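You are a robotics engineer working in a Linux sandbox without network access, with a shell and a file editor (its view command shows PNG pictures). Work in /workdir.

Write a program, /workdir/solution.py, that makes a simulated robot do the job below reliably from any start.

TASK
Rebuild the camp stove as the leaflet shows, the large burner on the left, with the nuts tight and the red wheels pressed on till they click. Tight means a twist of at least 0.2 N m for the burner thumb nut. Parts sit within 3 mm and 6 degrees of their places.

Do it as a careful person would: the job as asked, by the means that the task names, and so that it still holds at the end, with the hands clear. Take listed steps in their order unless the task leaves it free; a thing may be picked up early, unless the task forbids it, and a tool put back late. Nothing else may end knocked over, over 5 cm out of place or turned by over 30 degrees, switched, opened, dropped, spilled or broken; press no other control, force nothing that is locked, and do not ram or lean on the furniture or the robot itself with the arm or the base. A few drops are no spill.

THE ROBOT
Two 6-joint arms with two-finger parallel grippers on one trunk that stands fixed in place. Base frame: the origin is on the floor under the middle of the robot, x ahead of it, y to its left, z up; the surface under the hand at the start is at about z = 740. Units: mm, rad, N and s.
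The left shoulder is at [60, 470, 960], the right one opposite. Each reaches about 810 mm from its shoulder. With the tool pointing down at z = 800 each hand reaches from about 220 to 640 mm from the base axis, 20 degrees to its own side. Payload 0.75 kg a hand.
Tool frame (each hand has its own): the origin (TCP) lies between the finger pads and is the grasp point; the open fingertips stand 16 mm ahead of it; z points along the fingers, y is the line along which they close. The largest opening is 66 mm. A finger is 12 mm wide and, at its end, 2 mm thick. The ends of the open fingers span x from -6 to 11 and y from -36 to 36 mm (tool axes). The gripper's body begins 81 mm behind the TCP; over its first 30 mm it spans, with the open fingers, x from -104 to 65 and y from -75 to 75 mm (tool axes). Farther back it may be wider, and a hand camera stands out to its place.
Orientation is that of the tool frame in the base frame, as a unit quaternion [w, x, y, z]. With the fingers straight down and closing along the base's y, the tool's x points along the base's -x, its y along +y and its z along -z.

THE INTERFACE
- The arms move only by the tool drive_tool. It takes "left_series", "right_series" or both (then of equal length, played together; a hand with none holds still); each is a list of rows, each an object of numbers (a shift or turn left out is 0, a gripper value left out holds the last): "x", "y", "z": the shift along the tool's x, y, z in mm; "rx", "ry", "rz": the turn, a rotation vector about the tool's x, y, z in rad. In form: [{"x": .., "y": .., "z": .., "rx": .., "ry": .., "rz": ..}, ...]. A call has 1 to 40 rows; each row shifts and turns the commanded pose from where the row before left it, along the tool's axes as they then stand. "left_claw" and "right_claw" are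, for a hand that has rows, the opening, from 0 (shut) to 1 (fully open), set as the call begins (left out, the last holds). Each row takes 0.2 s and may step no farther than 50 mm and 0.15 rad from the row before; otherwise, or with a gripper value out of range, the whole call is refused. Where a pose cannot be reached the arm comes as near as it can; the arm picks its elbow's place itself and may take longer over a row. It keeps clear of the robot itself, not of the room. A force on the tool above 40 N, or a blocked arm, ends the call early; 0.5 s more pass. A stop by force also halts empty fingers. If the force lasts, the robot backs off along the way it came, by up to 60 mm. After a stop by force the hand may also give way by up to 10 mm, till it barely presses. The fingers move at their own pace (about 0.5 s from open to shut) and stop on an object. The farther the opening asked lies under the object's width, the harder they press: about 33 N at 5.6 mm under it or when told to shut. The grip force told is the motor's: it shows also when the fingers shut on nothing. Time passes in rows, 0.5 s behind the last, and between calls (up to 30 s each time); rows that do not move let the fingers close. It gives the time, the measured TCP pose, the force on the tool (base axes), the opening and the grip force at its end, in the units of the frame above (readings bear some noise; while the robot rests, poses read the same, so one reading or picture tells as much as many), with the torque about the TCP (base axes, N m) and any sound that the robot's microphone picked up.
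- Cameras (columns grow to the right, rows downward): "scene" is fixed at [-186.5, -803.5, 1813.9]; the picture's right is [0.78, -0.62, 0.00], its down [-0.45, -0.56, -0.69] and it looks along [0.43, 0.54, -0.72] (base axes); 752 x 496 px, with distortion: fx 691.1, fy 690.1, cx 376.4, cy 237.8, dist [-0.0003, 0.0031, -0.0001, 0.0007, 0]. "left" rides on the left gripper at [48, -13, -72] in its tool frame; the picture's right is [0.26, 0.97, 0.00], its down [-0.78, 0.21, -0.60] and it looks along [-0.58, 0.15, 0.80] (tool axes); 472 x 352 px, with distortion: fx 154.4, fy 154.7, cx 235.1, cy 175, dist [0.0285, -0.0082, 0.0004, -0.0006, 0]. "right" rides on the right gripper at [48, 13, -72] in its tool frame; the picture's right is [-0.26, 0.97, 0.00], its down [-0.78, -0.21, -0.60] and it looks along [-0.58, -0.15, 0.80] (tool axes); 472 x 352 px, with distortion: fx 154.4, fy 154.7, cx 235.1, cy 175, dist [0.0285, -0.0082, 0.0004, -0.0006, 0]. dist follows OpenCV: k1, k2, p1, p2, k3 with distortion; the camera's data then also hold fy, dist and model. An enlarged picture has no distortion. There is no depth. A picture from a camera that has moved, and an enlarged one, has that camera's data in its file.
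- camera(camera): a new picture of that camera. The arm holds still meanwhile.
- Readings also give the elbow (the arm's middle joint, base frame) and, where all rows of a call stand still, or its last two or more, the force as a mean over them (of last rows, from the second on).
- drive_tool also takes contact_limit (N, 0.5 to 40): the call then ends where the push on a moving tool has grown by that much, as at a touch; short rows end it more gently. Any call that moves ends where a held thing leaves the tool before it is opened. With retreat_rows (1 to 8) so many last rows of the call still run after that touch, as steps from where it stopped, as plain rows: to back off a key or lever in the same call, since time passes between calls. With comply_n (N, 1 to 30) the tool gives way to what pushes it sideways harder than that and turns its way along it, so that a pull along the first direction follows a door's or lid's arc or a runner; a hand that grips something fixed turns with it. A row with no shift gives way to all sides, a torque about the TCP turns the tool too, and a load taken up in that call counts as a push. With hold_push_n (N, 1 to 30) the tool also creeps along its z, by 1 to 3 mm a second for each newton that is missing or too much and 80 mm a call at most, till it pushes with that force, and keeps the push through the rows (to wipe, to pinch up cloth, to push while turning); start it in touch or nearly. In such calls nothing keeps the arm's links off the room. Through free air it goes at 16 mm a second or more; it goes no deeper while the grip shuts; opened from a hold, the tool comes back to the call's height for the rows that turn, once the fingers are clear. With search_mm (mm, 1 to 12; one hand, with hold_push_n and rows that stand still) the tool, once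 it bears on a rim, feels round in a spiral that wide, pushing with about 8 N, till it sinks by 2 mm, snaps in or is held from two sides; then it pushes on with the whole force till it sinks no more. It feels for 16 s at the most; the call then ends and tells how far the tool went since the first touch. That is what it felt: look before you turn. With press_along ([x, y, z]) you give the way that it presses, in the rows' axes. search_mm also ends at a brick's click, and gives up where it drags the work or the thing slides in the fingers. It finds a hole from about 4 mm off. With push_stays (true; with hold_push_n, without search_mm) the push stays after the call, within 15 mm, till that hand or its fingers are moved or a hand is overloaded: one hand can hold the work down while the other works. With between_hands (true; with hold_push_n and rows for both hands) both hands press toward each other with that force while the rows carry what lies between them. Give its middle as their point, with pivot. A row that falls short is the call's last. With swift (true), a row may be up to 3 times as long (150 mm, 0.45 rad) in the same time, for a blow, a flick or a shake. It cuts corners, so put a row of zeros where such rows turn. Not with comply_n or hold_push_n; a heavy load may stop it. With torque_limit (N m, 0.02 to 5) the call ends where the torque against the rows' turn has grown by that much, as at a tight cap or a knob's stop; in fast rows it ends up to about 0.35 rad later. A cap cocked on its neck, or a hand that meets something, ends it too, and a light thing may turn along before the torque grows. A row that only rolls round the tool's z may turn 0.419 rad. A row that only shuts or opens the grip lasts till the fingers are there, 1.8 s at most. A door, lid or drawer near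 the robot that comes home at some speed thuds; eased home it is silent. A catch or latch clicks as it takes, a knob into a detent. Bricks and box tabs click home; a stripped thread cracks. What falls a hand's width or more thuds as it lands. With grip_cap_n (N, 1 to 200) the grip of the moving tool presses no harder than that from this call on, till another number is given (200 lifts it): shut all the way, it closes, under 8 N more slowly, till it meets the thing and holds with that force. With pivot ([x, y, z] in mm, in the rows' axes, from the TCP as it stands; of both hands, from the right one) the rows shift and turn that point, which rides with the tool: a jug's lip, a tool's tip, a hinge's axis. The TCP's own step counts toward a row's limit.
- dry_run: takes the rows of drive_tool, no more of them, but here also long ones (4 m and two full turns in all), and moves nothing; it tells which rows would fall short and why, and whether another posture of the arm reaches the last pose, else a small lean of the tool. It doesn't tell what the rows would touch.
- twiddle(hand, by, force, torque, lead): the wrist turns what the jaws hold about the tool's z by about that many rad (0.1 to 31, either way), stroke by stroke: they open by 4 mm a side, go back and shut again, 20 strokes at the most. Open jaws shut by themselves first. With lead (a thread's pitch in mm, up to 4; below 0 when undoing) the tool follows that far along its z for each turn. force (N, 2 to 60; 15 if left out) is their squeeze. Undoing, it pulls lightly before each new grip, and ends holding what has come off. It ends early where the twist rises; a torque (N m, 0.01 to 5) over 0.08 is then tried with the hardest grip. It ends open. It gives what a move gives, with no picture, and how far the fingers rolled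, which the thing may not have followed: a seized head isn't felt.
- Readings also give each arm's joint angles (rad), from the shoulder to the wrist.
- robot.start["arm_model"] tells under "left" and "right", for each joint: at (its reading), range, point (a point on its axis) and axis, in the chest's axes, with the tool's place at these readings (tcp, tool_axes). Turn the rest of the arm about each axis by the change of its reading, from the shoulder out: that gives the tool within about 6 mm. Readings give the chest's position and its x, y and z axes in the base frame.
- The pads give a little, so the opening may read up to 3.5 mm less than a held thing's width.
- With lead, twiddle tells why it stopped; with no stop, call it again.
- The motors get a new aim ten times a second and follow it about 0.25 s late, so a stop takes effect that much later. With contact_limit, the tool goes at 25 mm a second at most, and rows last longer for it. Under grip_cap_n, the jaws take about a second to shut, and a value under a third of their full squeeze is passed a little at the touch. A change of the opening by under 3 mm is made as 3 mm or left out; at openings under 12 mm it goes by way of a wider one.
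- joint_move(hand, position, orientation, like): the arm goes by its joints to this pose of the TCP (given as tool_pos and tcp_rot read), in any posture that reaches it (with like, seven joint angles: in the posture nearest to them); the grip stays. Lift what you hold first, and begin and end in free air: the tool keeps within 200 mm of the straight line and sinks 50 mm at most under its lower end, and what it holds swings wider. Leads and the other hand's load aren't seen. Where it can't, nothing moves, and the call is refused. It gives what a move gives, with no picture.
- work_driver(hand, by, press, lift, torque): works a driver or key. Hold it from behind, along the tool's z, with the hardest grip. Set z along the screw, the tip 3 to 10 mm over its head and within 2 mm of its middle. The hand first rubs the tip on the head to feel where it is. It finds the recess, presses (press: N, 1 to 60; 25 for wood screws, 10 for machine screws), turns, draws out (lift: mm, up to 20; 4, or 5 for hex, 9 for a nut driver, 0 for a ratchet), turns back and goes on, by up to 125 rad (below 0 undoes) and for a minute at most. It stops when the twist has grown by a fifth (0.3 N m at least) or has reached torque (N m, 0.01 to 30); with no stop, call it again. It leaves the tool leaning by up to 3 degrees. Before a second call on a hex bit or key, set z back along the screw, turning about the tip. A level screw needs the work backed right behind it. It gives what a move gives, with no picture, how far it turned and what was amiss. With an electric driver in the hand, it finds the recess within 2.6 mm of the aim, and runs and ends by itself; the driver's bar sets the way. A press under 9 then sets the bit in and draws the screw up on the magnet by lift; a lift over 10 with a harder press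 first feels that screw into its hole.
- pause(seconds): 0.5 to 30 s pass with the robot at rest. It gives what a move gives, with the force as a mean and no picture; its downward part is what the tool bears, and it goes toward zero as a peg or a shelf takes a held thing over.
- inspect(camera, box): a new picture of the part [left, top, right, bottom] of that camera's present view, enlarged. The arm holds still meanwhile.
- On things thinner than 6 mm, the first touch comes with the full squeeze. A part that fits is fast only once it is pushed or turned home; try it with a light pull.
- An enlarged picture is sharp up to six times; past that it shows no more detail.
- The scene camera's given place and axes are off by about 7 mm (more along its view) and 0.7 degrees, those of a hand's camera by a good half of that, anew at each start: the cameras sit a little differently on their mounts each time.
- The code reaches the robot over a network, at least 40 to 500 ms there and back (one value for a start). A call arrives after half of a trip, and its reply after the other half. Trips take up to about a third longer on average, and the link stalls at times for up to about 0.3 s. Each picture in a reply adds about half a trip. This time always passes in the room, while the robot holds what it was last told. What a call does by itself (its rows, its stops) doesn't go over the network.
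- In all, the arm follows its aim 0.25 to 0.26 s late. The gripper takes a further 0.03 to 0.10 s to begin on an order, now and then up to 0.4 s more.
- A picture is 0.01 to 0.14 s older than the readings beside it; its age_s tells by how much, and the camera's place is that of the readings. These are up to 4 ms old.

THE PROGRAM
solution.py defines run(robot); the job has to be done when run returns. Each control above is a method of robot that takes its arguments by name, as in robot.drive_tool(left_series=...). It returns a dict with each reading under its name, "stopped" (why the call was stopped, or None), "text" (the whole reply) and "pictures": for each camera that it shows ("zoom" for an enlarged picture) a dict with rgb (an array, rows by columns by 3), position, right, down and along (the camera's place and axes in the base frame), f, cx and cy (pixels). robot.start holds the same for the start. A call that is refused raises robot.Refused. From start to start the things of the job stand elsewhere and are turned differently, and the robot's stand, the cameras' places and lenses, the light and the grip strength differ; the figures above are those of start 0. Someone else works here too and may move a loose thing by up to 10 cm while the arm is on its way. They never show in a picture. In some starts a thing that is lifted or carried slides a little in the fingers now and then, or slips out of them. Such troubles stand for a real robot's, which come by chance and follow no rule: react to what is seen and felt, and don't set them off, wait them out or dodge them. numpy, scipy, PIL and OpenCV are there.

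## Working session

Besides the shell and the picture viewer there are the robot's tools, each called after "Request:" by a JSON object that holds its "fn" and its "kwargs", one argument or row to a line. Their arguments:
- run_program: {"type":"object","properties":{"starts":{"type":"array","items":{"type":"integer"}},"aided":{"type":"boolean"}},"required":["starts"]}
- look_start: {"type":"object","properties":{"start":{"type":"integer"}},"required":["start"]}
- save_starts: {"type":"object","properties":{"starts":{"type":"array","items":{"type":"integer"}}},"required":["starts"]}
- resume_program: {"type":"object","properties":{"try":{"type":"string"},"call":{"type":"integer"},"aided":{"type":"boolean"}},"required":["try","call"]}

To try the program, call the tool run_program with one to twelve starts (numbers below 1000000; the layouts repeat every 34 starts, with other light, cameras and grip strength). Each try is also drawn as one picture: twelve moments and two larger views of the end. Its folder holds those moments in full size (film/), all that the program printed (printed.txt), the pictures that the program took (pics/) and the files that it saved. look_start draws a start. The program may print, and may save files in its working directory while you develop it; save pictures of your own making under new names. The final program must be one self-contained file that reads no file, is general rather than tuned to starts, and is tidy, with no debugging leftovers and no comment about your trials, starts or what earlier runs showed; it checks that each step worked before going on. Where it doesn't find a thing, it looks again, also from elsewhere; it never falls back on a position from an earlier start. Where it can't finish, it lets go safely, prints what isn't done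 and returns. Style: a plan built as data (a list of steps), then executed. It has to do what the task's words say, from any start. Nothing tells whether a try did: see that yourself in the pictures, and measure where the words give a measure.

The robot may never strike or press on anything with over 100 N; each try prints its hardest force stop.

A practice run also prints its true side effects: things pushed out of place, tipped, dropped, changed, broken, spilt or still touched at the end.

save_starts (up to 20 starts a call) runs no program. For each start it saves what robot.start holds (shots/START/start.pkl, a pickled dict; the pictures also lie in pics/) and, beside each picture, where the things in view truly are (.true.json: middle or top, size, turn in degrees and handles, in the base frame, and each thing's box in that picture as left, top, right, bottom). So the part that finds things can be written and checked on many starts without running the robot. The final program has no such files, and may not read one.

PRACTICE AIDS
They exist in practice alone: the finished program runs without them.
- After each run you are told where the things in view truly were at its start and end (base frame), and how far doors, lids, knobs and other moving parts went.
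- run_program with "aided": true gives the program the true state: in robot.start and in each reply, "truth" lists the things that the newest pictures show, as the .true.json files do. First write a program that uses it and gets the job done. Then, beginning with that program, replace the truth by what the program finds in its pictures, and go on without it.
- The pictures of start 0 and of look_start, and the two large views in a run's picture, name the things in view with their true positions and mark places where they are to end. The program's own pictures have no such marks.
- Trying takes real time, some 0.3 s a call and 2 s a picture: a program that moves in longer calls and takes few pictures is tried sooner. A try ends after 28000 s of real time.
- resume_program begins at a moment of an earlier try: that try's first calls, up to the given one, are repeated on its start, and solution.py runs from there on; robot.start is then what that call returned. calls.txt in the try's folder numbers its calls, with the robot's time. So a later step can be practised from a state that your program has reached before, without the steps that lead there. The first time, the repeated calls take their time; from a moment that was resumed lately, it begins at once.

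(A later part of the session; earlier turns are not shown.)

Request:
{"fn": "run_program", "kwargs": {
  "starts": [0,1,2,4,5,6,7,8,10,11,12,13]
}}

```text
start 0: the program ran to its end; ended at 735 s after 372 calls; force stops 0; side effects: none; picture: runs/024_start0/film.png
truly, at the start (base frame, mm): stove body middle [448.0, 68.0, 792.0], turned -89.0 degrees; large burner dish middle [588.0, 309.0, 754.0], turned -85.0 degrees; large ribbed ring middle [455.0, 283.0, 752.0], turned 72.0 degrees; large plain ring middle [295.0, 115.0, 744.0], turned 5.0 degrees; large ribbed ring middle [435.0, 390.0, 752.0], turned -95.0 degrees; large burner plate middle [296.0, 349.0, 751.0], turned -150.0 degrees; pan support middle [617.0, 507.0, 778.0], turned 84.0 degrees; small burner dish middle [629.0, -63.0, 746.0], turned 120.0 degrees; small ribbed ring middle [397.0, -161.0, 752.0], turned -149.0 degrees; small plain ring middle [298.0, -2.0, 744.0], turned 169.0 degrees; small ribbed ring middle [445.0, -262.0, 752.0], turned 88.0 degrees; small burner plate middle [277.0, -378.0, 744.0], turned -149.0 degrees; pan support middle [615.0, -314.0, 779.0], turned 153.0 degrees; burner thumb nut middle [407.0, 461.0, 754.0], turned -52.0 degrees; gas control wheel middle [359.0, 530.0, 753.0], turned 15.0 degrees; burner thumb nut middle [491.0, -390.0, 746.0], turned -100.0 degrees
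truly, at the end (base frame, mm): stove body middle [448.0, 68.0, 792.0], turned -89.0 degrees; large burner dish middle [462.0, 147.0, 799.0], turned -109.0 degrees; large ribbed ring middle [462.0, 148.0, 825.0], turned 97.0 degrees; large plain ring middle [462.0, 148.0, 817.0], turned -30.0 degrees; large ribbed ring middle [462.0, 148.0, 809.0], turned -125.0 degrees; large burner plate middle [461.0, 148.0, 833.0], turned -19.0 degrees; pan support middle [617.0, 507.0, 778.0], turned 84.0 degrees; small burner dish middle [463.0, -11.0, 799.0], turned 102.0 degrees; small ribbed ring middle [464.0, -12.0, 809.0], turned 176.0 degrees; small plain ring middle [463.0, -12.0, 817.0], turned -174.0 degrees; small ribbed ring middle [464.0, -12.0, 825.0], turned 153.0 degrees; small burner plate middle [463.0, -12.0, 833.0], turned 120.0 degrees; pan support middle [615.0, -314.0, 779.0], turned 153.0 degrees; burner thumb nut middle [462.0, 148.0, 849.0], turned -86.0 degrees; gas control wheel middle [359.0, 530.0, 753.0], turned 15.0 degrees; burner thumb nut middle [491.0, -390.0, 746.0], turned -100.0 degrees
screw the thumb nut tight on the large burner: the thumb nut is not on its stud
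screw the thumb nut tight on the large burner: the thumb nut is not on its stud
screw the thumb nut tight on the large burner: the thumb nut is not on its stud
screw the thumb nut tight on the large burner: the thumb nut is not on its stud
screw the thumb nut tight on the large burner: the thumb nut is not on its stud
screw the thumb nut tight on the large burner: the thumb nut is not on its stud
not done: screw the thumb nut tight on the large burner
not done: screw the thumb nut tight on the small burner
not done: set a pan support round the large burner
not done: set a pan support round the small burner
not done: press a red wheel on for the large burner
not done: press a red wheel on for the small burner

start 1: the program ran to its end; ended at 1053 s after 534 calls; force stops 0; side effects: none; picture: runs/024_start1/film.png
truly, at the start (base frame, mm): stove body middle [450.0, -122.0, 792.0], turned 180.0 degrees; large burner dish middle [580.0, 145.0, 754.0], turned -7.0 degrees; large ribbed ring middle [468.0, 102.0, 752.0], turned -155.0 degrees; large plain ring middle [353.0, 201.0, 752.0], turned 86.0 degrees; large ribbed ring middle [426.0, 217.0, 752.0], turned -90.0 degrees; large burner plate middle [284.0, 122.0, 750.0], turned -21.0 degrees; pan support middle [538.0, 277.0, 781.0], turned -90.0 degrees; small burner dish middle [534.0, -381.0, 754.0], turned 26.0 degrees; small ribbed ring middle [422.0, -286.0, 752.0], turned -118.0 degrees; small plain ring middle [293.0, -569.0, 744.0], turned -94.0 degrees; small ribbed ring middle [404.0, -464.0, 752.0], turned 174.0 degrees; small burner plate middle [439.0, -584.0, 744.0], turned -85.0 degrees; pan support middle [573.0, -521.0, 779.0], turned 98.0 degrees; burner thumb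 nut middle [442.0, 293.0, 754.0], turned -66.0 degrees; gas control wheel middle [304.0, 324.0, 756.0], turned -72.0 degrees; burner thumb nut middle [351.0, -588.0, 746.0], turned 43.0 degrees
truly, at the end (base frame, mm): stove body middle [450.0, -123.0, 792.0], turned 180.0 degrees; large burner dish middle [530.0, -137.0, 799.0], turned -72.0 degrees; large ribbed ring middle [530.0, -137.0, 809.0], turned -173.0 degrees; large plain ring middle [530.0, -137.0, 817.0], turned -40.0 degrees; large ribbed ring middle [530.0, -138.0, 825.0], turned 178.0 degrees; large burner plate middle [529.0, -138.0, 833.0], turned -26.0 degrees; pan support middle [539.0, 277.0, 781.0], turned -90.0 degrees; small burner dish middle [369.0, -137.0, 799.0], turned 63.0 degrees; small ribbed ring middle [369.0, -137.0, 809.0], turned -89.0 degrees; small plain ring middle [369.0, -137.0, 817.0], turned -63.0 degrees; small ribbed ring middle [370.0, -137.0, 825.0], turned -139.0 degrees; small burner plate middle [370.0, -137.0, 833.0], turned 5.0 degrees; pan support middle [573.0, -521.0, 779.0], turned 98.0 degrees; burner thumb nut middle [442.0, 293.0, 754.0], turned -66.0 degrees; gas control wheel middle [304.0, 324.0, 756.0], turned -72.0 degrees; burner thumb nut middle [530.0, -138.0, 846.0], turned -143.0 degrees
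fit the large ribbed ring as layer 2: the large ribbed ring has slipped
fit the small ribbed ring as layer 2: the small ribbed ring is not on its seat
fit the large plain ring as layer 3: the large plain ring does not go on
screw the thumb nut tight on the large burner: the thumb nut is not on its stud
screw the thumb nut tight on the large burner: the thumb nut is not on its stud
screw the thumb nut tight on the large burner: the thumb nut is not on its stud
screw the thumb nut tight on the large burner: the thumb nut is not on its stud
screw the thumb nut tight on the large burner: the thumb nut is not on its stud
screw the thumb nut tight on the large burner: the thumb nut is not on its stud
not done: screw the thumb nut tight on the large burner
not done: screw the thumb nut tight on the small burner
not done: set a pan support round the large burner
not done: set a pan support round the small burner
not done: press a red wheel on for the large burner
not done: press a red wheel on for the small burner

start 2: the program ran to its end; ended at 870 s after 399 calls; force stops 0; side effects: none; picture: runs/024_start2/film.png
truly, at the start (base frame, mm): stove body middle [463.0, 20.0, 792.0], turned -92.0 degrees; large burner dish middle [606.0, 283.0, 754.0], turned 170.0 degrees; large ribbed ring middle [392.0, 266.0, 752.0], turned 171.0 degrees; large plain ring middle [306.0, 314.0, 751.0], turned -93.0 degrees; large ribbed ring middle [424.0, 360.0, 752.0], turned -176.0 degrees; large burner plate middle [299.0, 215.0, 744.0], turned -96.0 degrees; pan support middle [628.0, 425.0, 779.0], turned -69.0 degrees; small burner dish middle [637.0, -216.0, 751.0], turned -99.0 degrees; small ribbed ring middle [472.0, -223.0, 752.0], turned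 159.0 degrees; small plain ring middle [292.0, -102.0, 744.0], turned -18.0 degrees; small ribbed ring middle [442.0, -298.0, 752.0], turned 21.0 degrees; small burner plate middle [536.0, -202.0, 752.0], turned 22.0 degrees; pan support middle [613.0, -357.0, 781.0], turned -35.0 degrees; gas control wheel middle [343.0, 407.0, 756.0], turned -86.0 degrees; burner thumb nut middle [453.0, -429.0, 754.0], turned -11.0 degrees; gas control wheel middle [303.0, -437.0, 748.0], turned 66.0 degrees
truly, at the end (base frame, mm): stove body middle [463.0, 20.0, 792.0], turned -92.0 degrees; large burner dish middle [480.0, 98.0, 799.0], turned 151.0 degrees; large ribbed ring middle [480.0, 100.0, 809.0], turned 153.0 degrees; large plain ring middle [480.0, 100.0, 817.0], turned 33.0 degrees; large ribbed ring middle [480.0, 98.0, 825.0], turned 141.0 degrees; large burner plate middle [480.0, 98.0, 833.0], turned -79.0 degrees; pan support middle [628.0, 425.0, 779.0], turned -69.0 degrees; small burner dish middle [476.0, -61.0, 799.0], turned -77.0 degrees; small plain ring middle [475.0, -62.0, 817.0], turned 46.0 degrees; small ribbed ring middle [476.0, -61.0, 809.0], turned 13.0 degrees; small burner plate middle [476.0, -62.0, 833.0], turned 39.0 degrees; pan support middle [613.0, -357.0, 781.0], turned -35.0 degrees; burner thumb nut middle [480.0, 99.0, 849.0], turned 103.0 degrees; gas control wheel middle [344.0, 407.0, 756.0], turned -86.0 degrees; burner thumb nut middle [453.0, -429.0, 754.0], turned -11.0 degrees; gas control wheel middle [303.0, -437.0, 748.0], turned 66.0 degrees
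fit the small ribbed ring as layer 2: the small ribbed ring has slipped
screw the thumb nut tight on the large burner: the thumb nut is not on its seat
screw the thumb nut tight on the large burner: the thumb nut is not on its stud
screw the thumb nut tight on the large burner: the thumb nut is not on its stud
screw the thumb nut tight on the large burner: the thumb nut is not on its stud
screw the thumb nut tight on the large burner: the thumb nut is not on its stud
screw the thumb nut tight on the large burner: the thumb nut is not on its stud
not done: screw the thumb nut tight on the large burner
not done: screw the thumb nut tight on the small burner
not done: set a pan support round the large burner
not done: set a pan support round the small burner
not done: press a red wheel on for the large burner
not done: press a red wheel on for the small burner

start 4: the program ran to its end; ended at 1556 s after 797 calls; force stops 0; side effects: none; picture: runs/024_start4/film.png
truly, at the start (base frame, mm): stove body middle [465.0, -125.0, 792.0], turned -90.0 degrees; large burner dish middle [547.0, 125.0, 754.0], turned 118.0 degrees; large ribbed ring middle [430.0, 98.0, 752.0], turned -87.0 degrees; large plain ring middle [400.0, 323.0, 749.0], turned 94.0 degrees; large ribbed ring middle [412.0, 184.0, 752.0], turned -87.0 degrees; large burner plate middle [278.0, 115.0, 750.0], turned 90.0 degrees; pan support middle [523.0, 269.0, 781.0], turned -90.0 degrees; small burner dish middle [594.0, -352.0, 754.0], turned -121.0 degrees; small ribbed ring middle [404.0, -355.0, 752.0], turned 72.0 degrees; small plain ring middle [301.0, -85.0, 744.0], turned 88.0 degrees; small ribbed ring middle [423.0, -462.0, 752.0], turned 5.0 degrees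; small burner plate middle [330.0, -436.0, 752.0], turned -112.0 degrees; pan support middle [557.0, -482.0, 781.0], turned 85.0 degrees; burner thumb nut middle [389.0, 259.0, 754.0], turned 88.0 degrees; gas control wheel middle [355.0, 105.0, 756.0], turned -53.0 degrees; burner thumb nut middle [487.0, -593.0, 746.0], turned 5.0 degrees
truly, at the end (base frame, mm): stove body middle [463.0, -126.0, 792.0], turned -90.0 degrees; large burner dish middle [477.0, -47.0, 799.0], turned 88.0 degrees; large ribbed ring middle [477.0, -47.0, 809.0], turned -50.0 degrees; large plain ring middle [477.0, -46.0, 817.0], turned -43.0 degrees; large ribbed ring middle [477.0, -46.0, 825.0], turned -157.0 degrees; large burner plate middle [476.0, -47.0, 833.0], turned 98.0 degrees; pan support middle [524.0, 270.0, 781.0], turned -91.0 degrees; small burner dish middle [478.0, -206.0, 799.0], turned -99.0 degrees; small ribbed ring middle [478.0, -206.0, 809.0], turned 81.0 degrees; small plain ring middle [478.0, -205.0, 817.0], turned 140.0 degrees; small ribbed ring middle [478.0, -205.0, 825.0], turned 13.0 degrees; small burner plate middle [478.0, -206.0, 833.0], turned -33.0 degrees; pan support middle [477.0, -46.0, 821.0], turned 90.0 degrees; burner thumb nut middle [478.0, -206.0, 843.0], turned 0.0 degrees; gas control wheel middle [355.0, 107.0, 756.0], turned -53.0 degrees; burner thumb nut middle [477.0, -46.0, 843.0], turned 66.0 degrees
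fit the small dish as layer 1: the small dish is not on its seat
fit the small ribbed ring as layer 4: the right arm stopped: stopped in row 4 (right hand): the held thing left the tool; the commanded pose is now the measured one
set a pan support round the small burner: no hand can bring the pan support to its place
set a pan support round the small burner: no hand can bring the pan support to its place
set a pan support round the small burner: no hand can bring the pan support to its place
set a pan support round the small burner: no hand can bring the pan support to its place
set a pan support round the small burner: no hand can bring the pan support to its place
set a pan support round the small burner: no hand can bring the pan support to its place
not done: set a pan support round the small burner
not done: press a red wheel on for the large burner
not done: press a red wheel on for the small burner

start 5: the program ran to its end; ended at 1945 s after 878 calls; force stops 0; side effects: none; picture: runs/024_start5/film.png
truly, at the start (base frame, mm): stove body middle [523.0, -26.0, 792.0], turned -90.0 degrees; large burner dish middle [588.0, 213.0, 754.0], turned -90.0 degrees; large ribbed ring middle [488.0, 200.0, 752.0], turned -90.0 degrees; large plain ring middle [332.0, 290.0, 749.0], turned 121.0 degrees; large ribbed ring middle [475.0, 287.0, 752.0], turned -90.0 degrees; large burner plate middle [345.0, -14.0, 744.0], turned 160.0 degrees; pan support middle [640.0, 411.0, 778.0], turned 152.0 degrees; small burner dish middle [613.0, -257.0, 754.0], turned -88.0 degrees; small ribbed ring middle [508.0, -260.0, 752.0], turned -158.0 degrees; small plain ring middle [359.0, -440.0, 748.0], turned 17.0 degrees; small ribbed ring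 middle [467.0, -342.0, 752.0], turned 174.0 degrees; small burner plate middle [323.0, -290.0, 744.0], turned 30.0 degrees; pan support middle [699.0, -409.0, 779.0], turned -160.0 degrees; burner thumb nut middle [529.0, 452.0, 746.0], turned 77.0 degrees; gas control wheel middle [400.0, 447.0, 748.0], turned -150.0 degrees; burner thumb nut middle [577.0, -428.0, 754.0], turned 130.0 degrees
truly, at the end (base frame, mm): stove body middle [522.0, -29.0, 792.0], turned -92.0 degrees; large burner dish middle [539.0, 49.0, 799.0], turned -113.0 degrees; large burner plate middle [539.0, 51.0, 833.0], turned 143.0 degrees; pan support middle [540.0, 49.0, 821.0], turned 88.0 degrees; small burner dish middle [534.0, -109.0, 799.0], turned -73.0 degrees; small ribbed ring middle [534.0, -110.0, 809.0], turned -155.0 degrees; small plain ring middle [534.0, -109.0, 817.0], turned -86.0 degrees; small ribbed ring middle [535.0, -109.0, 825.0], turned -144.0 degrees; small burner plate middle [535.0, -109.0, 833.0], turned 94.0 degrees; pan support middle [534.0, -111.0, 821.0], turned -92.0 degrees; burner thumb nut middle [539.0, 50.0, 843.0], turned -22.0 degrees; burner thumb nut middle [535.0, -110.0, 842.0], turned 149.0 degrees; gas control wheel middle [445.0, -107.0, 800.0], turned -3.0 degrees; large burner board middle [500.0, 285.0, 744.0], turned -90.0 degrees; small burner board middle [528.0, -332.0, 744.0], turned -88.0 degrees
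fit the large ribbed ring as layer 2: the large ribbed ring has slipped
fit the large ribbed ring as layer 4: the fingers did not get down to the large ribbed ring
fit the large ribbed ring as layer 4: the large ribbed ring is not where it was
screw the thumb nut tight on the small burner: the fingers missed the thumb nut
The stove is rebuilt.

start 6: the program ran to its end; ended at 1614 s after 866 calls; force stops 0; side effects: none; picture: runs/024_start6/film.png
truly, at the start (base frame, mm): stove body middle [534.0, 26.0, 792.0], turned 0.0 degrees; large burner dish middle [665.0, 199.0, 753.0], turned 1.0 degrees; large ribbed ring middle [494.0, 205.0, 752.0], turned -91.0 degrees; large plain ring middle [394.0, 425.0, 750.0], turned 157.0 degrees; large ribbed ring middle [482.0, 292.0, 752.0], turned -91.0 degrees; large burner plate middle [397.0, 314.0, 752.0], turned -157.0 degrees; pan support middle [673.0, 329.0, 780.0], turned 99.0 degrees; small burner dish middle [590.0, -261.0, 754.0], turned -87.0 degrees; small ribbed ring middle [470.0, -240.0, 752.0], turned -28.0 degrees; small plain ring middle [335.0, -125.0, 744.0], turned -105.0 degrees; small ribbed ring middle [480.0, -340.0, 752.0], turned -87.0 degrees; small burner plate middle [489.0, -473.0, 749.0], turned 131.0 degrees; pan support middle [679.0, -403.0, 779.0], turned -149.0 degrees; burner thumb nut middle [501.0, 350.0, 754.0], turned 157.0 degrees; gas control wheel middle [320.0, 430.0, 748.0], turned -54.0 degrees; burner thumb nut middle [425.0, -331.0, 754.0], turned 123.0 degrees
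truly, at the end (base frame, mm): stove body middle [534.0, 26.0, 792.0], turned 0.0 degrees; large burner dish middle [454.0, 41.0, 799.0], turned -4.0 degrees; large ribbed ring middle [454.0, 40.0, 809.0], turned -115.0 degrees; large plain ring middle [454.0, 41.0, 817.0], turned 6.0 degrees; large ribbed ring middle [455.0, 41.0, 825.0], turned -108.0 degrees; large burner plate middle [454.0, 42.0, 833.0], turned 103.0 degrees; pan support middle [615.0, 40.0, 821.0], turned 90.0 degrees; small burner dish middle [614.0, 42.0, 799.0], turned -9.0 degrees; small ribbed ring middle [614.0, 41.0, 809.0], turned 47.0 degrees; small plain ring middle [614.0, 41.0, 817.0], turned -118.0 degrees; small ribbed ring middle [614.0, 42.0, 825.0], turned 159.0 degrees; small burner plate middle [613.0, 41.0, 832.0], turned -100.0 degrees; pan support middle [454.0, 41.0, 821.0], turned -90.0 degrees; burner thumb nut middle [454.0, 41.0, 843.0], turned 93.0 degrees; gas control wheel middle [614.0, -49.0, 800.0], turned 114.0 degrees; burner thumb nut middle [614.0, 41.0, 842.0], turned 176.0 degrees
fit the small ribbed ring as layer 2: no way for the right arm
The stove is rebuilt.

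start 7: the program ran to its end; ended at 1505 s after 747 calls; force stops 0; side effects: none; picture: runs/024_start7/film.png
truly, at the start (base frame, mm): stove body middle [465.0, -25.0, 792.0], turned -90.0 degrees; large burner dish middle [541.0, 203.0, 754.0], turned -176.0 degrees; large ribbed ring middle [440.0, 182.0, 752.0], turned 164.0 degrees; large plain ring middle [297.0, 47.0, 744.0], turned 12.0 degrees; large ribbed ring middle [425.0, 287.0, 752.0], turned -90.0 degrees; large burner plate middle [305.0, 355.0, 752.0], turned -179.0 degrees; pan support middle [596.0, 385.0, 779.0], turned -58.0 degrees; small burner dish middle [538.0, -263.0, 754.0], turned -90.0 degrees; small ribbed ring middle [394.0, -223.0, 752.0], turned -179.0 degrees; small plain ring middle [301.0, -280.0, 752.0], turned -143.0 degrees; small ribbed ring middle [425.0, -337.0, 752.0], turned -90.0 degrees; small burner plate middle [665.0, -125.0, 744.0], turned 80.0 degrees; pan support middle [562.0, -404.0, 781.0], turned -91.0 degrees; burner thumb nut middle [465.0, 456.0, 746.0], turned -151.0 degrees; gas control wheel middle [329.0, 451.0, 748.0], turned -146.0 degrees; burner thumb nut middle [448.0, -418.0, 754.0], turned 145.0 degrees
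truly, at the end (base frame, mm): stove body middle [466.0, -26.0, 792.0], turned -91.0 degrees; large burner dish middle [481.0, 54.0, 799.0], turned 166.0 degrees; large ribbed ring middle [482.0, 54.0, 809.0], turned -175.0 degrees; large plain ring middle [481.0, 54.0, 817.0], turned -5.0 degrees; large ribbed ring middle [482.0, 54.0, 825.0], turned -73.0 degrees; large burner plate middle [481.0, 55.0, 833.0], turned -108.0 degrees; pan support middle [483.0, 53.0, 821.0], turned -91.0 degrees; small burner dish middle [480.0, -106.0, 799.0], turned -72.0 degrees; small ribbed ring middle [481.0, -106.0, 825.0], turned 132.0 degrees; small plain ring middle [480.0, -105.0, 817.0], turned -14.0 degrees; small ribbed ring middle [480.0, -105.0, 809.0], turned -70.0 degrees; small burner plate middle [480.0, -106.0, 833.0], turned 105.0 degrees; pan support middle [481.0, -107.0, 821.0], turned -91.0 degrees; burner thumb nut middle [482.0, 54.0, 843.0], turned 179.0 degrees; gas control wheel middle [392.0, 55.0, 801.0], turned -92.0 degrees; burner thumb nut middle [481.0, -106.0, 842.0], turned 140.0 degrees
The stove is rebuilt.

start 8: the program ran to its end; ended at 1467 s after 818 calls; force stops 0; side effects: none; picture: runs/024_start8/film.png
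truly, at the start (base frame, mm): stove body middle [515.0, 25.0, 792.0], turned -90.0 degrees; large burner dish middle [636.0, 274.0, 754.0], turned -163.0 degrees; large ribbed ring middle [488.0, 250.0, 752.0], turned -90.0 degrees; large plain ring middle [332.0, 361.0, 749.0], turned 94.0 degrees; large ribbed ring middle [475.0, 337.0, 752.0], turned -90.0 degrees; large burner plate middle [358.0, 209.0, 752.0], turned 75.0 degrees; pan support middle [560.0, 452.0, 781.0], turned 81.0 degrees; small burner dish middle [581.0, -231.0, 754.0], turned 0.0 degrees; small ribbed ring middle [500.0, -223.0, 752.0], turned 104.0 degrees; small plain ring middle [362.0, -447.0, 744.0], turned -16.0 degrees; small ribbed ring middle [506.0, -285.0, 752.0], turned -3.0 degrees; small burner plate middle [364.0, -267.0, 752.0], turned -106.0 degrees; pan support middle [659.0, -368.0, 779.0], turned -149.0 degrees; burner thumb nut middle [459.0, 494.0, 746.0], turned -11.0 degrees; gas control wheel middle [408.0, 489.0, 748.0], turned 103.0 degrees; gas control wheel middle [314.0, -383.0, 748.0], turned -9.0 degrees
truly, at the end (base frame, mm): stove body middle [513.0, 25.0, 792.0], turned -90.0 degrees; large burner dish middle [529.0, 106.0, 799.0], turned 177.0 degrees; large ribbed ring middle [529.0, 105.0, 809.0], turned -92.0 degrees; large plain ring middle [528.0, 105.0, 817.0], turned -158.0 degrees; large ribbed ring middle [528.0, 104.0, 825.0], turned -105.0 degrees; large burner plate middle [528.0, 105.0, 833.0], turned 96.0 degrees; pan support middle [528.0, 105.0, 821.0], turned 0.0 degrees; small burner dish middle [528.0, -54.0, 799.0], turned 17.0 degrees; small ribbed ring middle [528.0, -55.0, 809.0], turned 84.0 degrees; small plain ring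 middle [528.0, -55.0, 817.0], turned -66.0 degrees; small ribbed ring middle [528.0, -54.0, 825.0], turned -30.0 degrees; small burner plate middle [528.0, -54.0, 833.0], turned -156.0 degrees; pan support middle [528.0, -56.0, 821.0], turned -90.0 degrees; burner thumb nut middle [528.0, -55.0, 843.0], turned 17.0 degrees; gas control wheel middle [438.0, -55.0, 800.0], turned 116.0 degrees; large burner board middle [499.0, 336.0, 744.0], turned -90.0 degrees
The stove is rebuilt.

start 10: the program ran to its end; ended at 2540 s after 1327 calls; force stops 0; side effects: none; picture: runs/024_start10/film.png
truly, at the start (base frame, mm): stove body middle [548.0, 14.0, 792.0], turned 171.0 degrees; large burner dish middle [588.0, 213.0, 754.0], turned -90.0 degrees; large ribbed ring middle [426.0, 194.0, 752.0], turned -171.0 degrees; large plain ring middle [385.0, 287.0, 752.0], turned -90.0 degrees; large ribbed ring middle [475.0, 287.0, 752.0], turned -90.0 degrees; large burner plate middle [343.0, 192.0, 752.0], turned -164.0 degrees; pan support middle [560.0, 418.0, 780.0], turned -7.0 degrees; small burner dish middle [606.0, -190.0, 752.0], turned 139.0 degrees; small ribbed ring middle [499.0, -203.0, 752.0], turned 7.0 degrees; small plain ring middle [308.0, -455.0, 744.0], turned -145.0 degrees; small ribbed ring middle [505.0, -308.0, 752.0], turned -120.0 degrees; small burner plate middle [384.0, -211.0, 752.0], turned 125.0 degrees; pan support middle [690.0, -320.0, 779.0], turned 114.0 degrees; burner thumb nut middle [465.0, 403.0, 754.0], turned 96.0 degrees; gas control wheel middle [354.0, 381.0, 756.0], turned 56.0 degrees; burner thumb nut middle [519.0, -480.0, 746.0], turned -178.0 degrees
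truly, at the end (base frame, mm): stove body middle [539.0, 1.0, 792.0], turned 165.0 degrees; large burner dish middle [612.0, -34.0, 799.0], turned -61.0 degrees; large burner plate middle [611.0, -34.0, 833.0], turned -87.0 degrees; pan support middle [457.0, 7.0, 821.0], turned -105.0 degrees; small burner dish middle [458.0, 7.0, 799.0], turned 116.0 degrees; small ribbed ring middle [458.0, 6.0, 809.0], turned -8.0 degrees; small plain ring middle [458.0, 7.0, 817.0], turned 141.0 degrees; small ribbed ring middle [458.0, 6.0, 825.0], turned -151.0 degrees; small burner plate middle [456.0, 6.0, 833.0], turned 54.0 degrees; pan support middle [612.0, -34.0, 821.0], turned 165.0 degrees; burner thumb nut middle [457.0, 6.0, 843.0], turned 103.0 degrees; gas control wheel middle [635.0, 53.0, 800.0], turned -51.0 degrees; burner thumb nut middle [612.0, -34.0, 843.0], turned 50.0 degrees; gas control wheel middle [480.0, 94.0, 800.0], turned -76.0 degrees; small burner board middle [519.0, -325.0, 744.0], turned -89.0 degrees; large burner board middle [500.0, 285.0, 744.0], turned -90.0 degrees
screw the thumb nut tight on the large burner: the right arm stopped: stopped in row 8 (right hand): the held thing left the tool; the commanded pose is now the measured one
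screw the thumb nut tight on the large burner: the right arm stopped: stopped in row 5 (right hand): the held thing left the tool; the commanded pose is now the measured one
screw the thumb nut tight on the large burner: the right arm stopped: stopped in row 4 (right hand): the held thing left the tool; the commanded pose is now the measured one
The stove is rebuilt.

start 11: the program ran to its end; ended at 1530 s after 854 calls; force stops 1, the hardest at 40 N; side effects: none; picture: runs/024_start11/film.png
truly, at the start (base frame, mm): stove body middle [515.0, 25.0, 792.0], turned -90.0 degrees; large burner dish middle [529.0, 448.0, 754.0], turned -14.0 degrees; large ribbed ring middle [552.0, 262.0, 752.0], turned -97.0 degrees; large plain ring middle [392.0, 256.0, 752.0], turned 62.0 degrees; large ribbed ring middle [475.0, 337.0, 752.0], turned -90.0 degrees; large burner plate middle [385.0, 483.0, 748.0], turned 81.0 degrees; pan support middle [681.0, 416.0, 778.0], turned -81.0 degrees; small burner dish middle [683.0, -101.0, 746.0], turned 157.0 degrees; small ribbed ring middle [522.0, -179.0, 752.0], turned -62.0 degrees; small plain ring middle [316.0, -314.0, 744.0], turned -89.0 degrees; small ribbed ring middle [445.0, -343.0, 752.0], turned -156.0 degrees; small burner plate middle [546.0, -461.0, 744.0], turned 55.0 degrees; pan support middle [686.0, -342.0, 778.0], turned -61.0 degrees; burner thumb nut middle [391.0, 418.0, 754.0], turned -105.0 degrees; gas control wheel middle [317.0, 417.0, 748.0], turned 42.0 degrees; burner thumb nut middle [527.0, -357.0, 754.0], turned -54.0 degrees
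truly, at the end (base frame, mm): stove body middle [516.0, 25.0, 792.0], turned -89.0 degrees; large burner dish middle [529.0, 105.0, 799.0], turned -49.0 degrees; large ribbed ring middle [530.0, 104.0, 809.0], turned -118.0 degrees; large plain ring middle [529.0, 105.0, 817.0], turned 99.0 degrees; large ribbed ring middle [530.0, 105.0, 825.0], turned -133.0 degrees; large burner plate middle [529.0, 106.0, 833.0], turned -58.0 degrees; pan support middle [530.0, 104.0, 821.0], turned -90.0 degrees; small burner dish middle [532.0, -55.0, 799.0], turned 146.0 degrees; small ribbed ring middle [532.0, -54.0, 809.0], turned -95.0 degrees; small plain ring middle [533.0, -55.0, 817.0], turned 14.0 degrees; small ribbed ring middle [533.0, -54.0, 825.0], turned 144.0 degrees; small burner plate middle [533.0, -54.0, 833.0], turned -2.0 degrees; pan support middle [533.0, -55.0, 821.0], turned 1.0 degrees; burner thumb nut middle [530.0, 105.0, 843.0], turned -85.0 degrees; gas control wheel middle [440.0, 104.0, 800.0], turned 42.0 degrees; burner thumb nut middle [532.0, -55.0, 843.0], turned -21.0 degrees
fit the large plain ring as layer 3: the left arm stopped: stopped in row 1 (left hand): the force on the tool passed its limit at 40 N (the readings are from after the stop); the commanded pose is now the measured one
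screw the thumb nut tight on the small burner: the fingers missed the thumb nut
The stove is rebuilt.

start 12: the program ran to its end; ended at 530 s after 243 calls; force stops 0; side effects: none; picture: runs/024_start12/film.png
truly, at the start (base frame, mm): stove body middle [437.0, -78.0, 792.0], turned -90.0 degrees; large burner dish middle [583.0, 158.0, 754.0], turned 105.0 degrees; large ribbed ring middle [438.0, 150.0, 752.0], turned -90.0 degrees; large plain ring middle [324.0, 269.0, 752.0], turned -99.0 degrees; large ribbed ring middle [425.0, 237.0, 752.0], turned -90.0 degrees; large burner plate middle [644.0, -77.0, 744.0], turned 88.0 degrees; pan support middle [588.0, 310.0, 781.0], turned 64.0 degrees; small burner dish middle [616.0, -170.0, 746.0], turned 175.0 degrees; small ribbed ring middle [438.0, -300.0, 752.0], turned -90.0 degrees; small plain ring middle [291.0, -423.0, 751.0], turned -70.0 degrees; small ribbed ring middle [423.0, -405.0, 752.0], turned -123.0 degrees; small burner plate middle [531.0, -292.0, 752.0], turned -32.0 degrees; pan support middle [573.0, -426.0, 781.0], turned 127.0 degrees; burner thumb nut middle [396.0, 385.0, 746.0], turned 116.0 degrees; gas control wheel middle [314.0, 370.0, 753.0], turned 95.0 degrees; burner thumb nut middle [471.0, -539.0, 746.0], turned 114.0 degrees
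truly, at the end (base frame, mm): stove body middle [437.0, -78.0, 792.0], turned -90.0 degrees; large burner dish middle [452.0, 2.0, 799.0], turned 82.0 degrees; large ribbed ring middle [452.0, 2.0, 809.0], turned -72.0 degrees; large plain ring middle [452.0, 2.0, 817.0], turned -42.0 degrees; large burner plate middle [644.0, -77.0, 744.0], turned 88.0 degrees; pan support middle [588.0, 310.0, 781.0], turned 64.0 degrees; small burner dish middle [452.0, -158.0, 799.0], turned -171.0 degrees; small ribbed ring middle [453.0, -158.0, 809.0], turned -99.0 degrees; small plain ring middle [291.0, -423.0, 751.0], turned -70.0 degrees; small ribbed ring middle [423.0, -405.0, 752.0], turned -123.0 degrees; small burner plate middle [531.0, -292.0, 752.0], turned -32.0 degrees; pan support middle [573.0, -426.0, 781.0], turned 127.0 degrees; burner thumb nut middle [396.0, 385.0, 746.0], turned 116.0 degrees; gas control wheel middle [314.0, 370.0, 753.0], turned 95.0 degrees; burner thumb nut middle [471.0, -539.0, 746.0], turned 114.0 degrees; gas control wheel middle [309.0, -491.0, 756.0], turned -35.0 degrees
fit the small plain ring as layer 3: out of the right arm's reach
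fit the small plain ring as layer 3: out of the right arm's reach
fit the small plain ring as layer 3: out of the right arm's reach
fit the small plain ring as layer 3: out of the right arm's reach
fit the small plain ring as layer 3: the small plain ring is not where it was
fit the small plain ring as layer 3: the small plain ring is not where it was
not done: fit the small plain ring as layer 3
not done: fit the large ribbed ring as layer 4
not done: fit the small ribbed ring as layer 4
not done: fit the large plate as layer 5
not done: fit the small plate as layer 5
not done: screw the thumb nut tight on the large burner
not done: screw the thumb nut tight on the small burner
not done: set a pan support round the large burner
not done: set a pan support round the small burner
not done: press a red wheel on for the large burner
not done: press a red wheel on for the small burner

start 13: the program ran to its end; ended at 1651 s after 869 calls; force stops 0; side effects: none; picture: runs/024_start13/film.png
truly, at the start (base frame, mm): stove body middle [465.0, -125.0, 792.0], turned -90.0 degrees; large burner dish middle [584.0, 105.0, 754.0], turned -103.0 degrees; large ribbed ring middle [438.0, 100.0, 752.0], turned -90.0 degrees; large plain ring middle [335.0, 187.0, 752.0], turned -90.0 degrees; large ribbed ring middle [425.0, 187.0, 752.0], turned -90.0 degrees; large burner plate middle [277.0, -48.0, 744.0], turned -116.0 degrees; pan support middle [590.0, 252.0, 781.0], turned -41.0 degrees; small burner dish middle [591.0, -388.0, 753.0], turned 1.0 degrees; small ribbed ring middle [393.0, -372.0, 752.0], turned 56.0 degrees; small plain ring middle [454.0, -551.0, 752.0], turned -120.0 degrees; small ribbed ring middle [405.0, -436.0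, 752.0], turned -90.0 degrees; small burner plate middle [301.0, -366.0, 752.0], turned -87.0 degrees; pan support middle [594.0, -548.0, 778.0], turned -173.0 degrees; burner thumb nut middle [450.0, 303.0, 754.0], turned -110.0 degrees; gas control wheel middle [345.0, 346.0, 748.0], turned 162.0 degrees; burner thumb nut middle [368.0, -533.0, 754.0], turned 127.0 degrees
truly, at the end (base frame, mm): stove body middle [461.0, -127.0, 792.0], turned -90.0 degrees; large burner dish middle [477.0, -46.0, 799.0], turned -128.0 degrees; large ribbed ring middle [477.0, -47.0, 809.0], turned -69.0 degrees; large plain ring middle [476.0, -46.0, 817.0], turned -51.0 degrees; large burner plate middle [476.0, -47.0, 833.0], turned -110.0 degrees; pan support middle [477.0, -206.0, 821.0], turned -90.0 degrees; small burner dish middle [476.0, -207.0, 799.0], turned 36.0 degrees; small ribbed ring middle [476.0, -206.0, 825.0], turned 51.0 degrees; small plain ring middle [476.0, -207.0, 817.0], turned -106.0 degrees; small ribbed ring middle [475.0, -206.0, 809.0], turned -30.0 degrees; small burner plate middle [476.0, -206.0, 833.0], turned 137.0 degrees; pan support middle [477.0, -45.0, 821.0], turned -90.0 degrees; burner thumb nut middle [476.0, -207.0, 843.0], turned 167.0 degrees; gas control wheel middle [386.0, -206.0, 801.0], turned -145.0 degrees; burner thumb nut middle [477.0, -47.0, 843.0], turned 75.0 degrees; gas control wheel middle [387.0, -46.0, 800.0], turned 84.0 degrees
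fit the large plain ring as layer 3: the fingers missed the large plain ring
fit the large plain ring as layer 3: the large plain ring is not where it was
The stove is rebuilt.
```

```bash
cd /workdir; for s in 0 1 2; do echo == $s; grep -n "" runs/024_start$s/say.txt | awk '/STEP screw/{f=1} f' | cut -d: -f2- | cut -c1-150 | grep -v "local stove\| down" | head -22; done
```

```text
== 0
[288 571s] STEP screw the thumb nut tight on the large burner
[288 571s]    transfer cost 1.91
[288 571s] fetch thumb nut left Grasp 0.00 [411.63 435.94 754.38] direct
[291 581s]   close look thumb nut 0.68 [411.83 436.17 754.62] [0.2  0.23 0.24] 0.74
[295 588s]   gripped 23.50 25 [-1.17  0.45 -0.04]
[299 596s]   in hand 0.78 0.77 142 [ 1.16  0.1  -0.21  0.   -0.54 -0.  ] 23.50
[303 600s]   in hand 0.78 0.78 141 [ 1.6   0.03  0.04  0.03 -0.45  0.  ] 23.20
[303 600s]   arrived [1.17 0.21 6.21]
[307 606s]   on seat thumb nut 0.36 [ 0.13  0.11  5.78  0.54 -0.18 -0.12]
[307 606s] tighten left 0.00 51
[309 610s]   on seat thumb nut 0.13 [-0.34 -0.15  5.97 -0.74  1.69  0.08]
[309 610s] TROUBLE the thumb nut is not on its stud
[316 622s]   refound stove 0.83 1107 [-0.01 -0.05  0.01 -0.13 -0.01  0.  ]
[318 626s]   on seat thumb nut 0.79 [ 0.4   0.06  6.09  0.43 -1.14  0.03]
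[318 626s] tighten left 0.00 51
[320 631s]   on seat thumb nut 0.13 [-0.38 -0.26  6.06 -1.15  1.74  0.06]
[320 631s] TROUBLE the thumb nut is not on its stud
[327 643s]   refound stove 0.83 1109 [ 0.03  0.33 -0.11 -0.12  0.02  0.01]
[329 647s]   on seat thumb nut 0.80 [ 0.42  0.06  6.03  0.3  -1.05  0.01]
[329 647s] tighten left 0.00 51
[331 653s]   on seat thumb nut 0.13 [-0.62  0.28  5.08  0.57  1.84 -0.11]
[331 653s] TROUBLE the thumb nut is not on its stud
== 1
[391 740s] STEP screw the thumb nut tight on the large burner
[391 740s]    transfer cost 2.48
[391 740s] fetch thumb nut right Grasp 0.15 [ 351.59 -582.68  745.37] direct
[393 747s]   close look thumb nut 0.68 [ 351.84 -582.47  747.23] [0.25 0.21 1.86] 1.43
[395 754s]   close look thumb nut 0.84 [ 352.22 -581.77  747.31] [0.38 0.7  0.08] 0.62
[399 761s]   gripped 23.40 25 [-0.93 -1.57 -0.78]
[403 771s]   in hand 0.70 0.70 135 [ 0.94  0.   -1.06 -0.06 -0.77  0.  ] 23.40
[407 775s]   in hand 0.76 0.77 136 [-0.15  0.06  0.15  0.03  0.04  0.  ] 23.40
[407 775s]   arrived [-0.12 -0.71  5.75]
[411 780s]   on seat thumb nut 0.65 [-0.28  0.36  6.    0.35  1.21 -0.01]
[411 780s] tighten right 0.30 51
[413 785s]   on seat thumb nut 0.31 [ 0.36 -0.33  5.41 -0.73 -1.15  0.05]
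[418 794s]    grip 23.40 [-0.23 -1.39 -2.02] -0.06
[422 803s]    stroke 50 [-0.42 -0.84 -2.33] [-14.2 -14.   -1.2] [-5, -6, -6, -3]
[426 815s]    grip 23.80 [-0.29 -1.17 -0.6 ] -0.01
[430 823s]    stroke 50 [-0.36 -0.89 -1.  ] [-15.5 -14.5   0.5] [-8, -4, -5, -5]
[433 832s]   on seat thumb nut 0.14 [-0.03 -0.21  4.69 -0.34  0.5   0.  ]
[433 832s] TROUBLE the thumb nut is not on its stud
[440 845s]   refound stove 0.80 978 [ 1.41  1.8   0.2   0.18 -0.06 -0.05]
[442 849s]   on seat thumb nut 0.68 [ 0.25  0.43  5.63 -0.52 -0.31 -0.14]
[442 849s] tighten right 0.30 51
[444 854s]   on seat thumb nut 0.33 [-0.05 -0.38  4.73 -1.22  0.46  0.  ]
== 2
[317 696s] STEP screw the thumb nut tight on the large burner
[317 696s]    transfer cost 1.94
[317 696s] fetch thumb nut left Grasp 0.00 [480.63 464.94 755.64] direct
[320 708s]   close look thumb nut 0.47 [481.49 465.73 755.17] [ 0.86  0.79 -0.47] 0.80
[324 716s]   gripped 23.70 25 [-0.34  0.42 -0.46]
[328 724s]   in hand 0.73 0.73 142 [ 0.22  0.07 -0.13  0.05 -0.3   0.  ] 23.70
[332 729s]   in hand 0.77 0.77 144 [-0.63  0.05 -0.04 -0.02 -0.33 -0.  ] 23.70
[332 729s]   arrived [0.13 1.11 6.17]
[336 735s]   on seat thumb nut 0.17 [ 0.48  0.47  4.87  1.1  -1.52  0.49]
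[336 735s] TROUBLE the thumb nut is not on its seat
[343 747s]   refound stove 0.85 980 [-0.03 -0.   -0.01 -0.1   0.03 -0.04]
[345 752s]   on seat thumb nut 0.77 [ 0.36  0.24  5.92  0.53 -1.2   0.17]
[345 752s] tighten left 0.00 51
[347 757s]   on seat thumb nut 0.14 [-0.1   0.11  5.89  0.17  0.37  0.01]
[347 757s] TROUBLE the thumb nut is not on its stud
[354 771s]   refound stove 0.85 979 [-0.08  0.02 -0.03 -0.1   0.07  0.02]
[356 775s]   on seat thumb nut 0.78 [ 0.64  0.39  5.33  0.49 -1.54  0.12]
[356 775s] tighten left 0.00 51
[358 781s]   on seat thumb nut 0.13 [-0.22  0.53  5.4   2.23  0.33  0.11]
[358 781s] TROUBLE the thumb nut is not on its stud
[365 794s]   refound stove 0.84 983 [ 0.14 -0.06 -0.01 -0.11  0.08 -0.01]
[367 798s]   on seat thumb nut 0.79 [ 0.61  0.41  5.34  0.47 -1.45  0.28]
```

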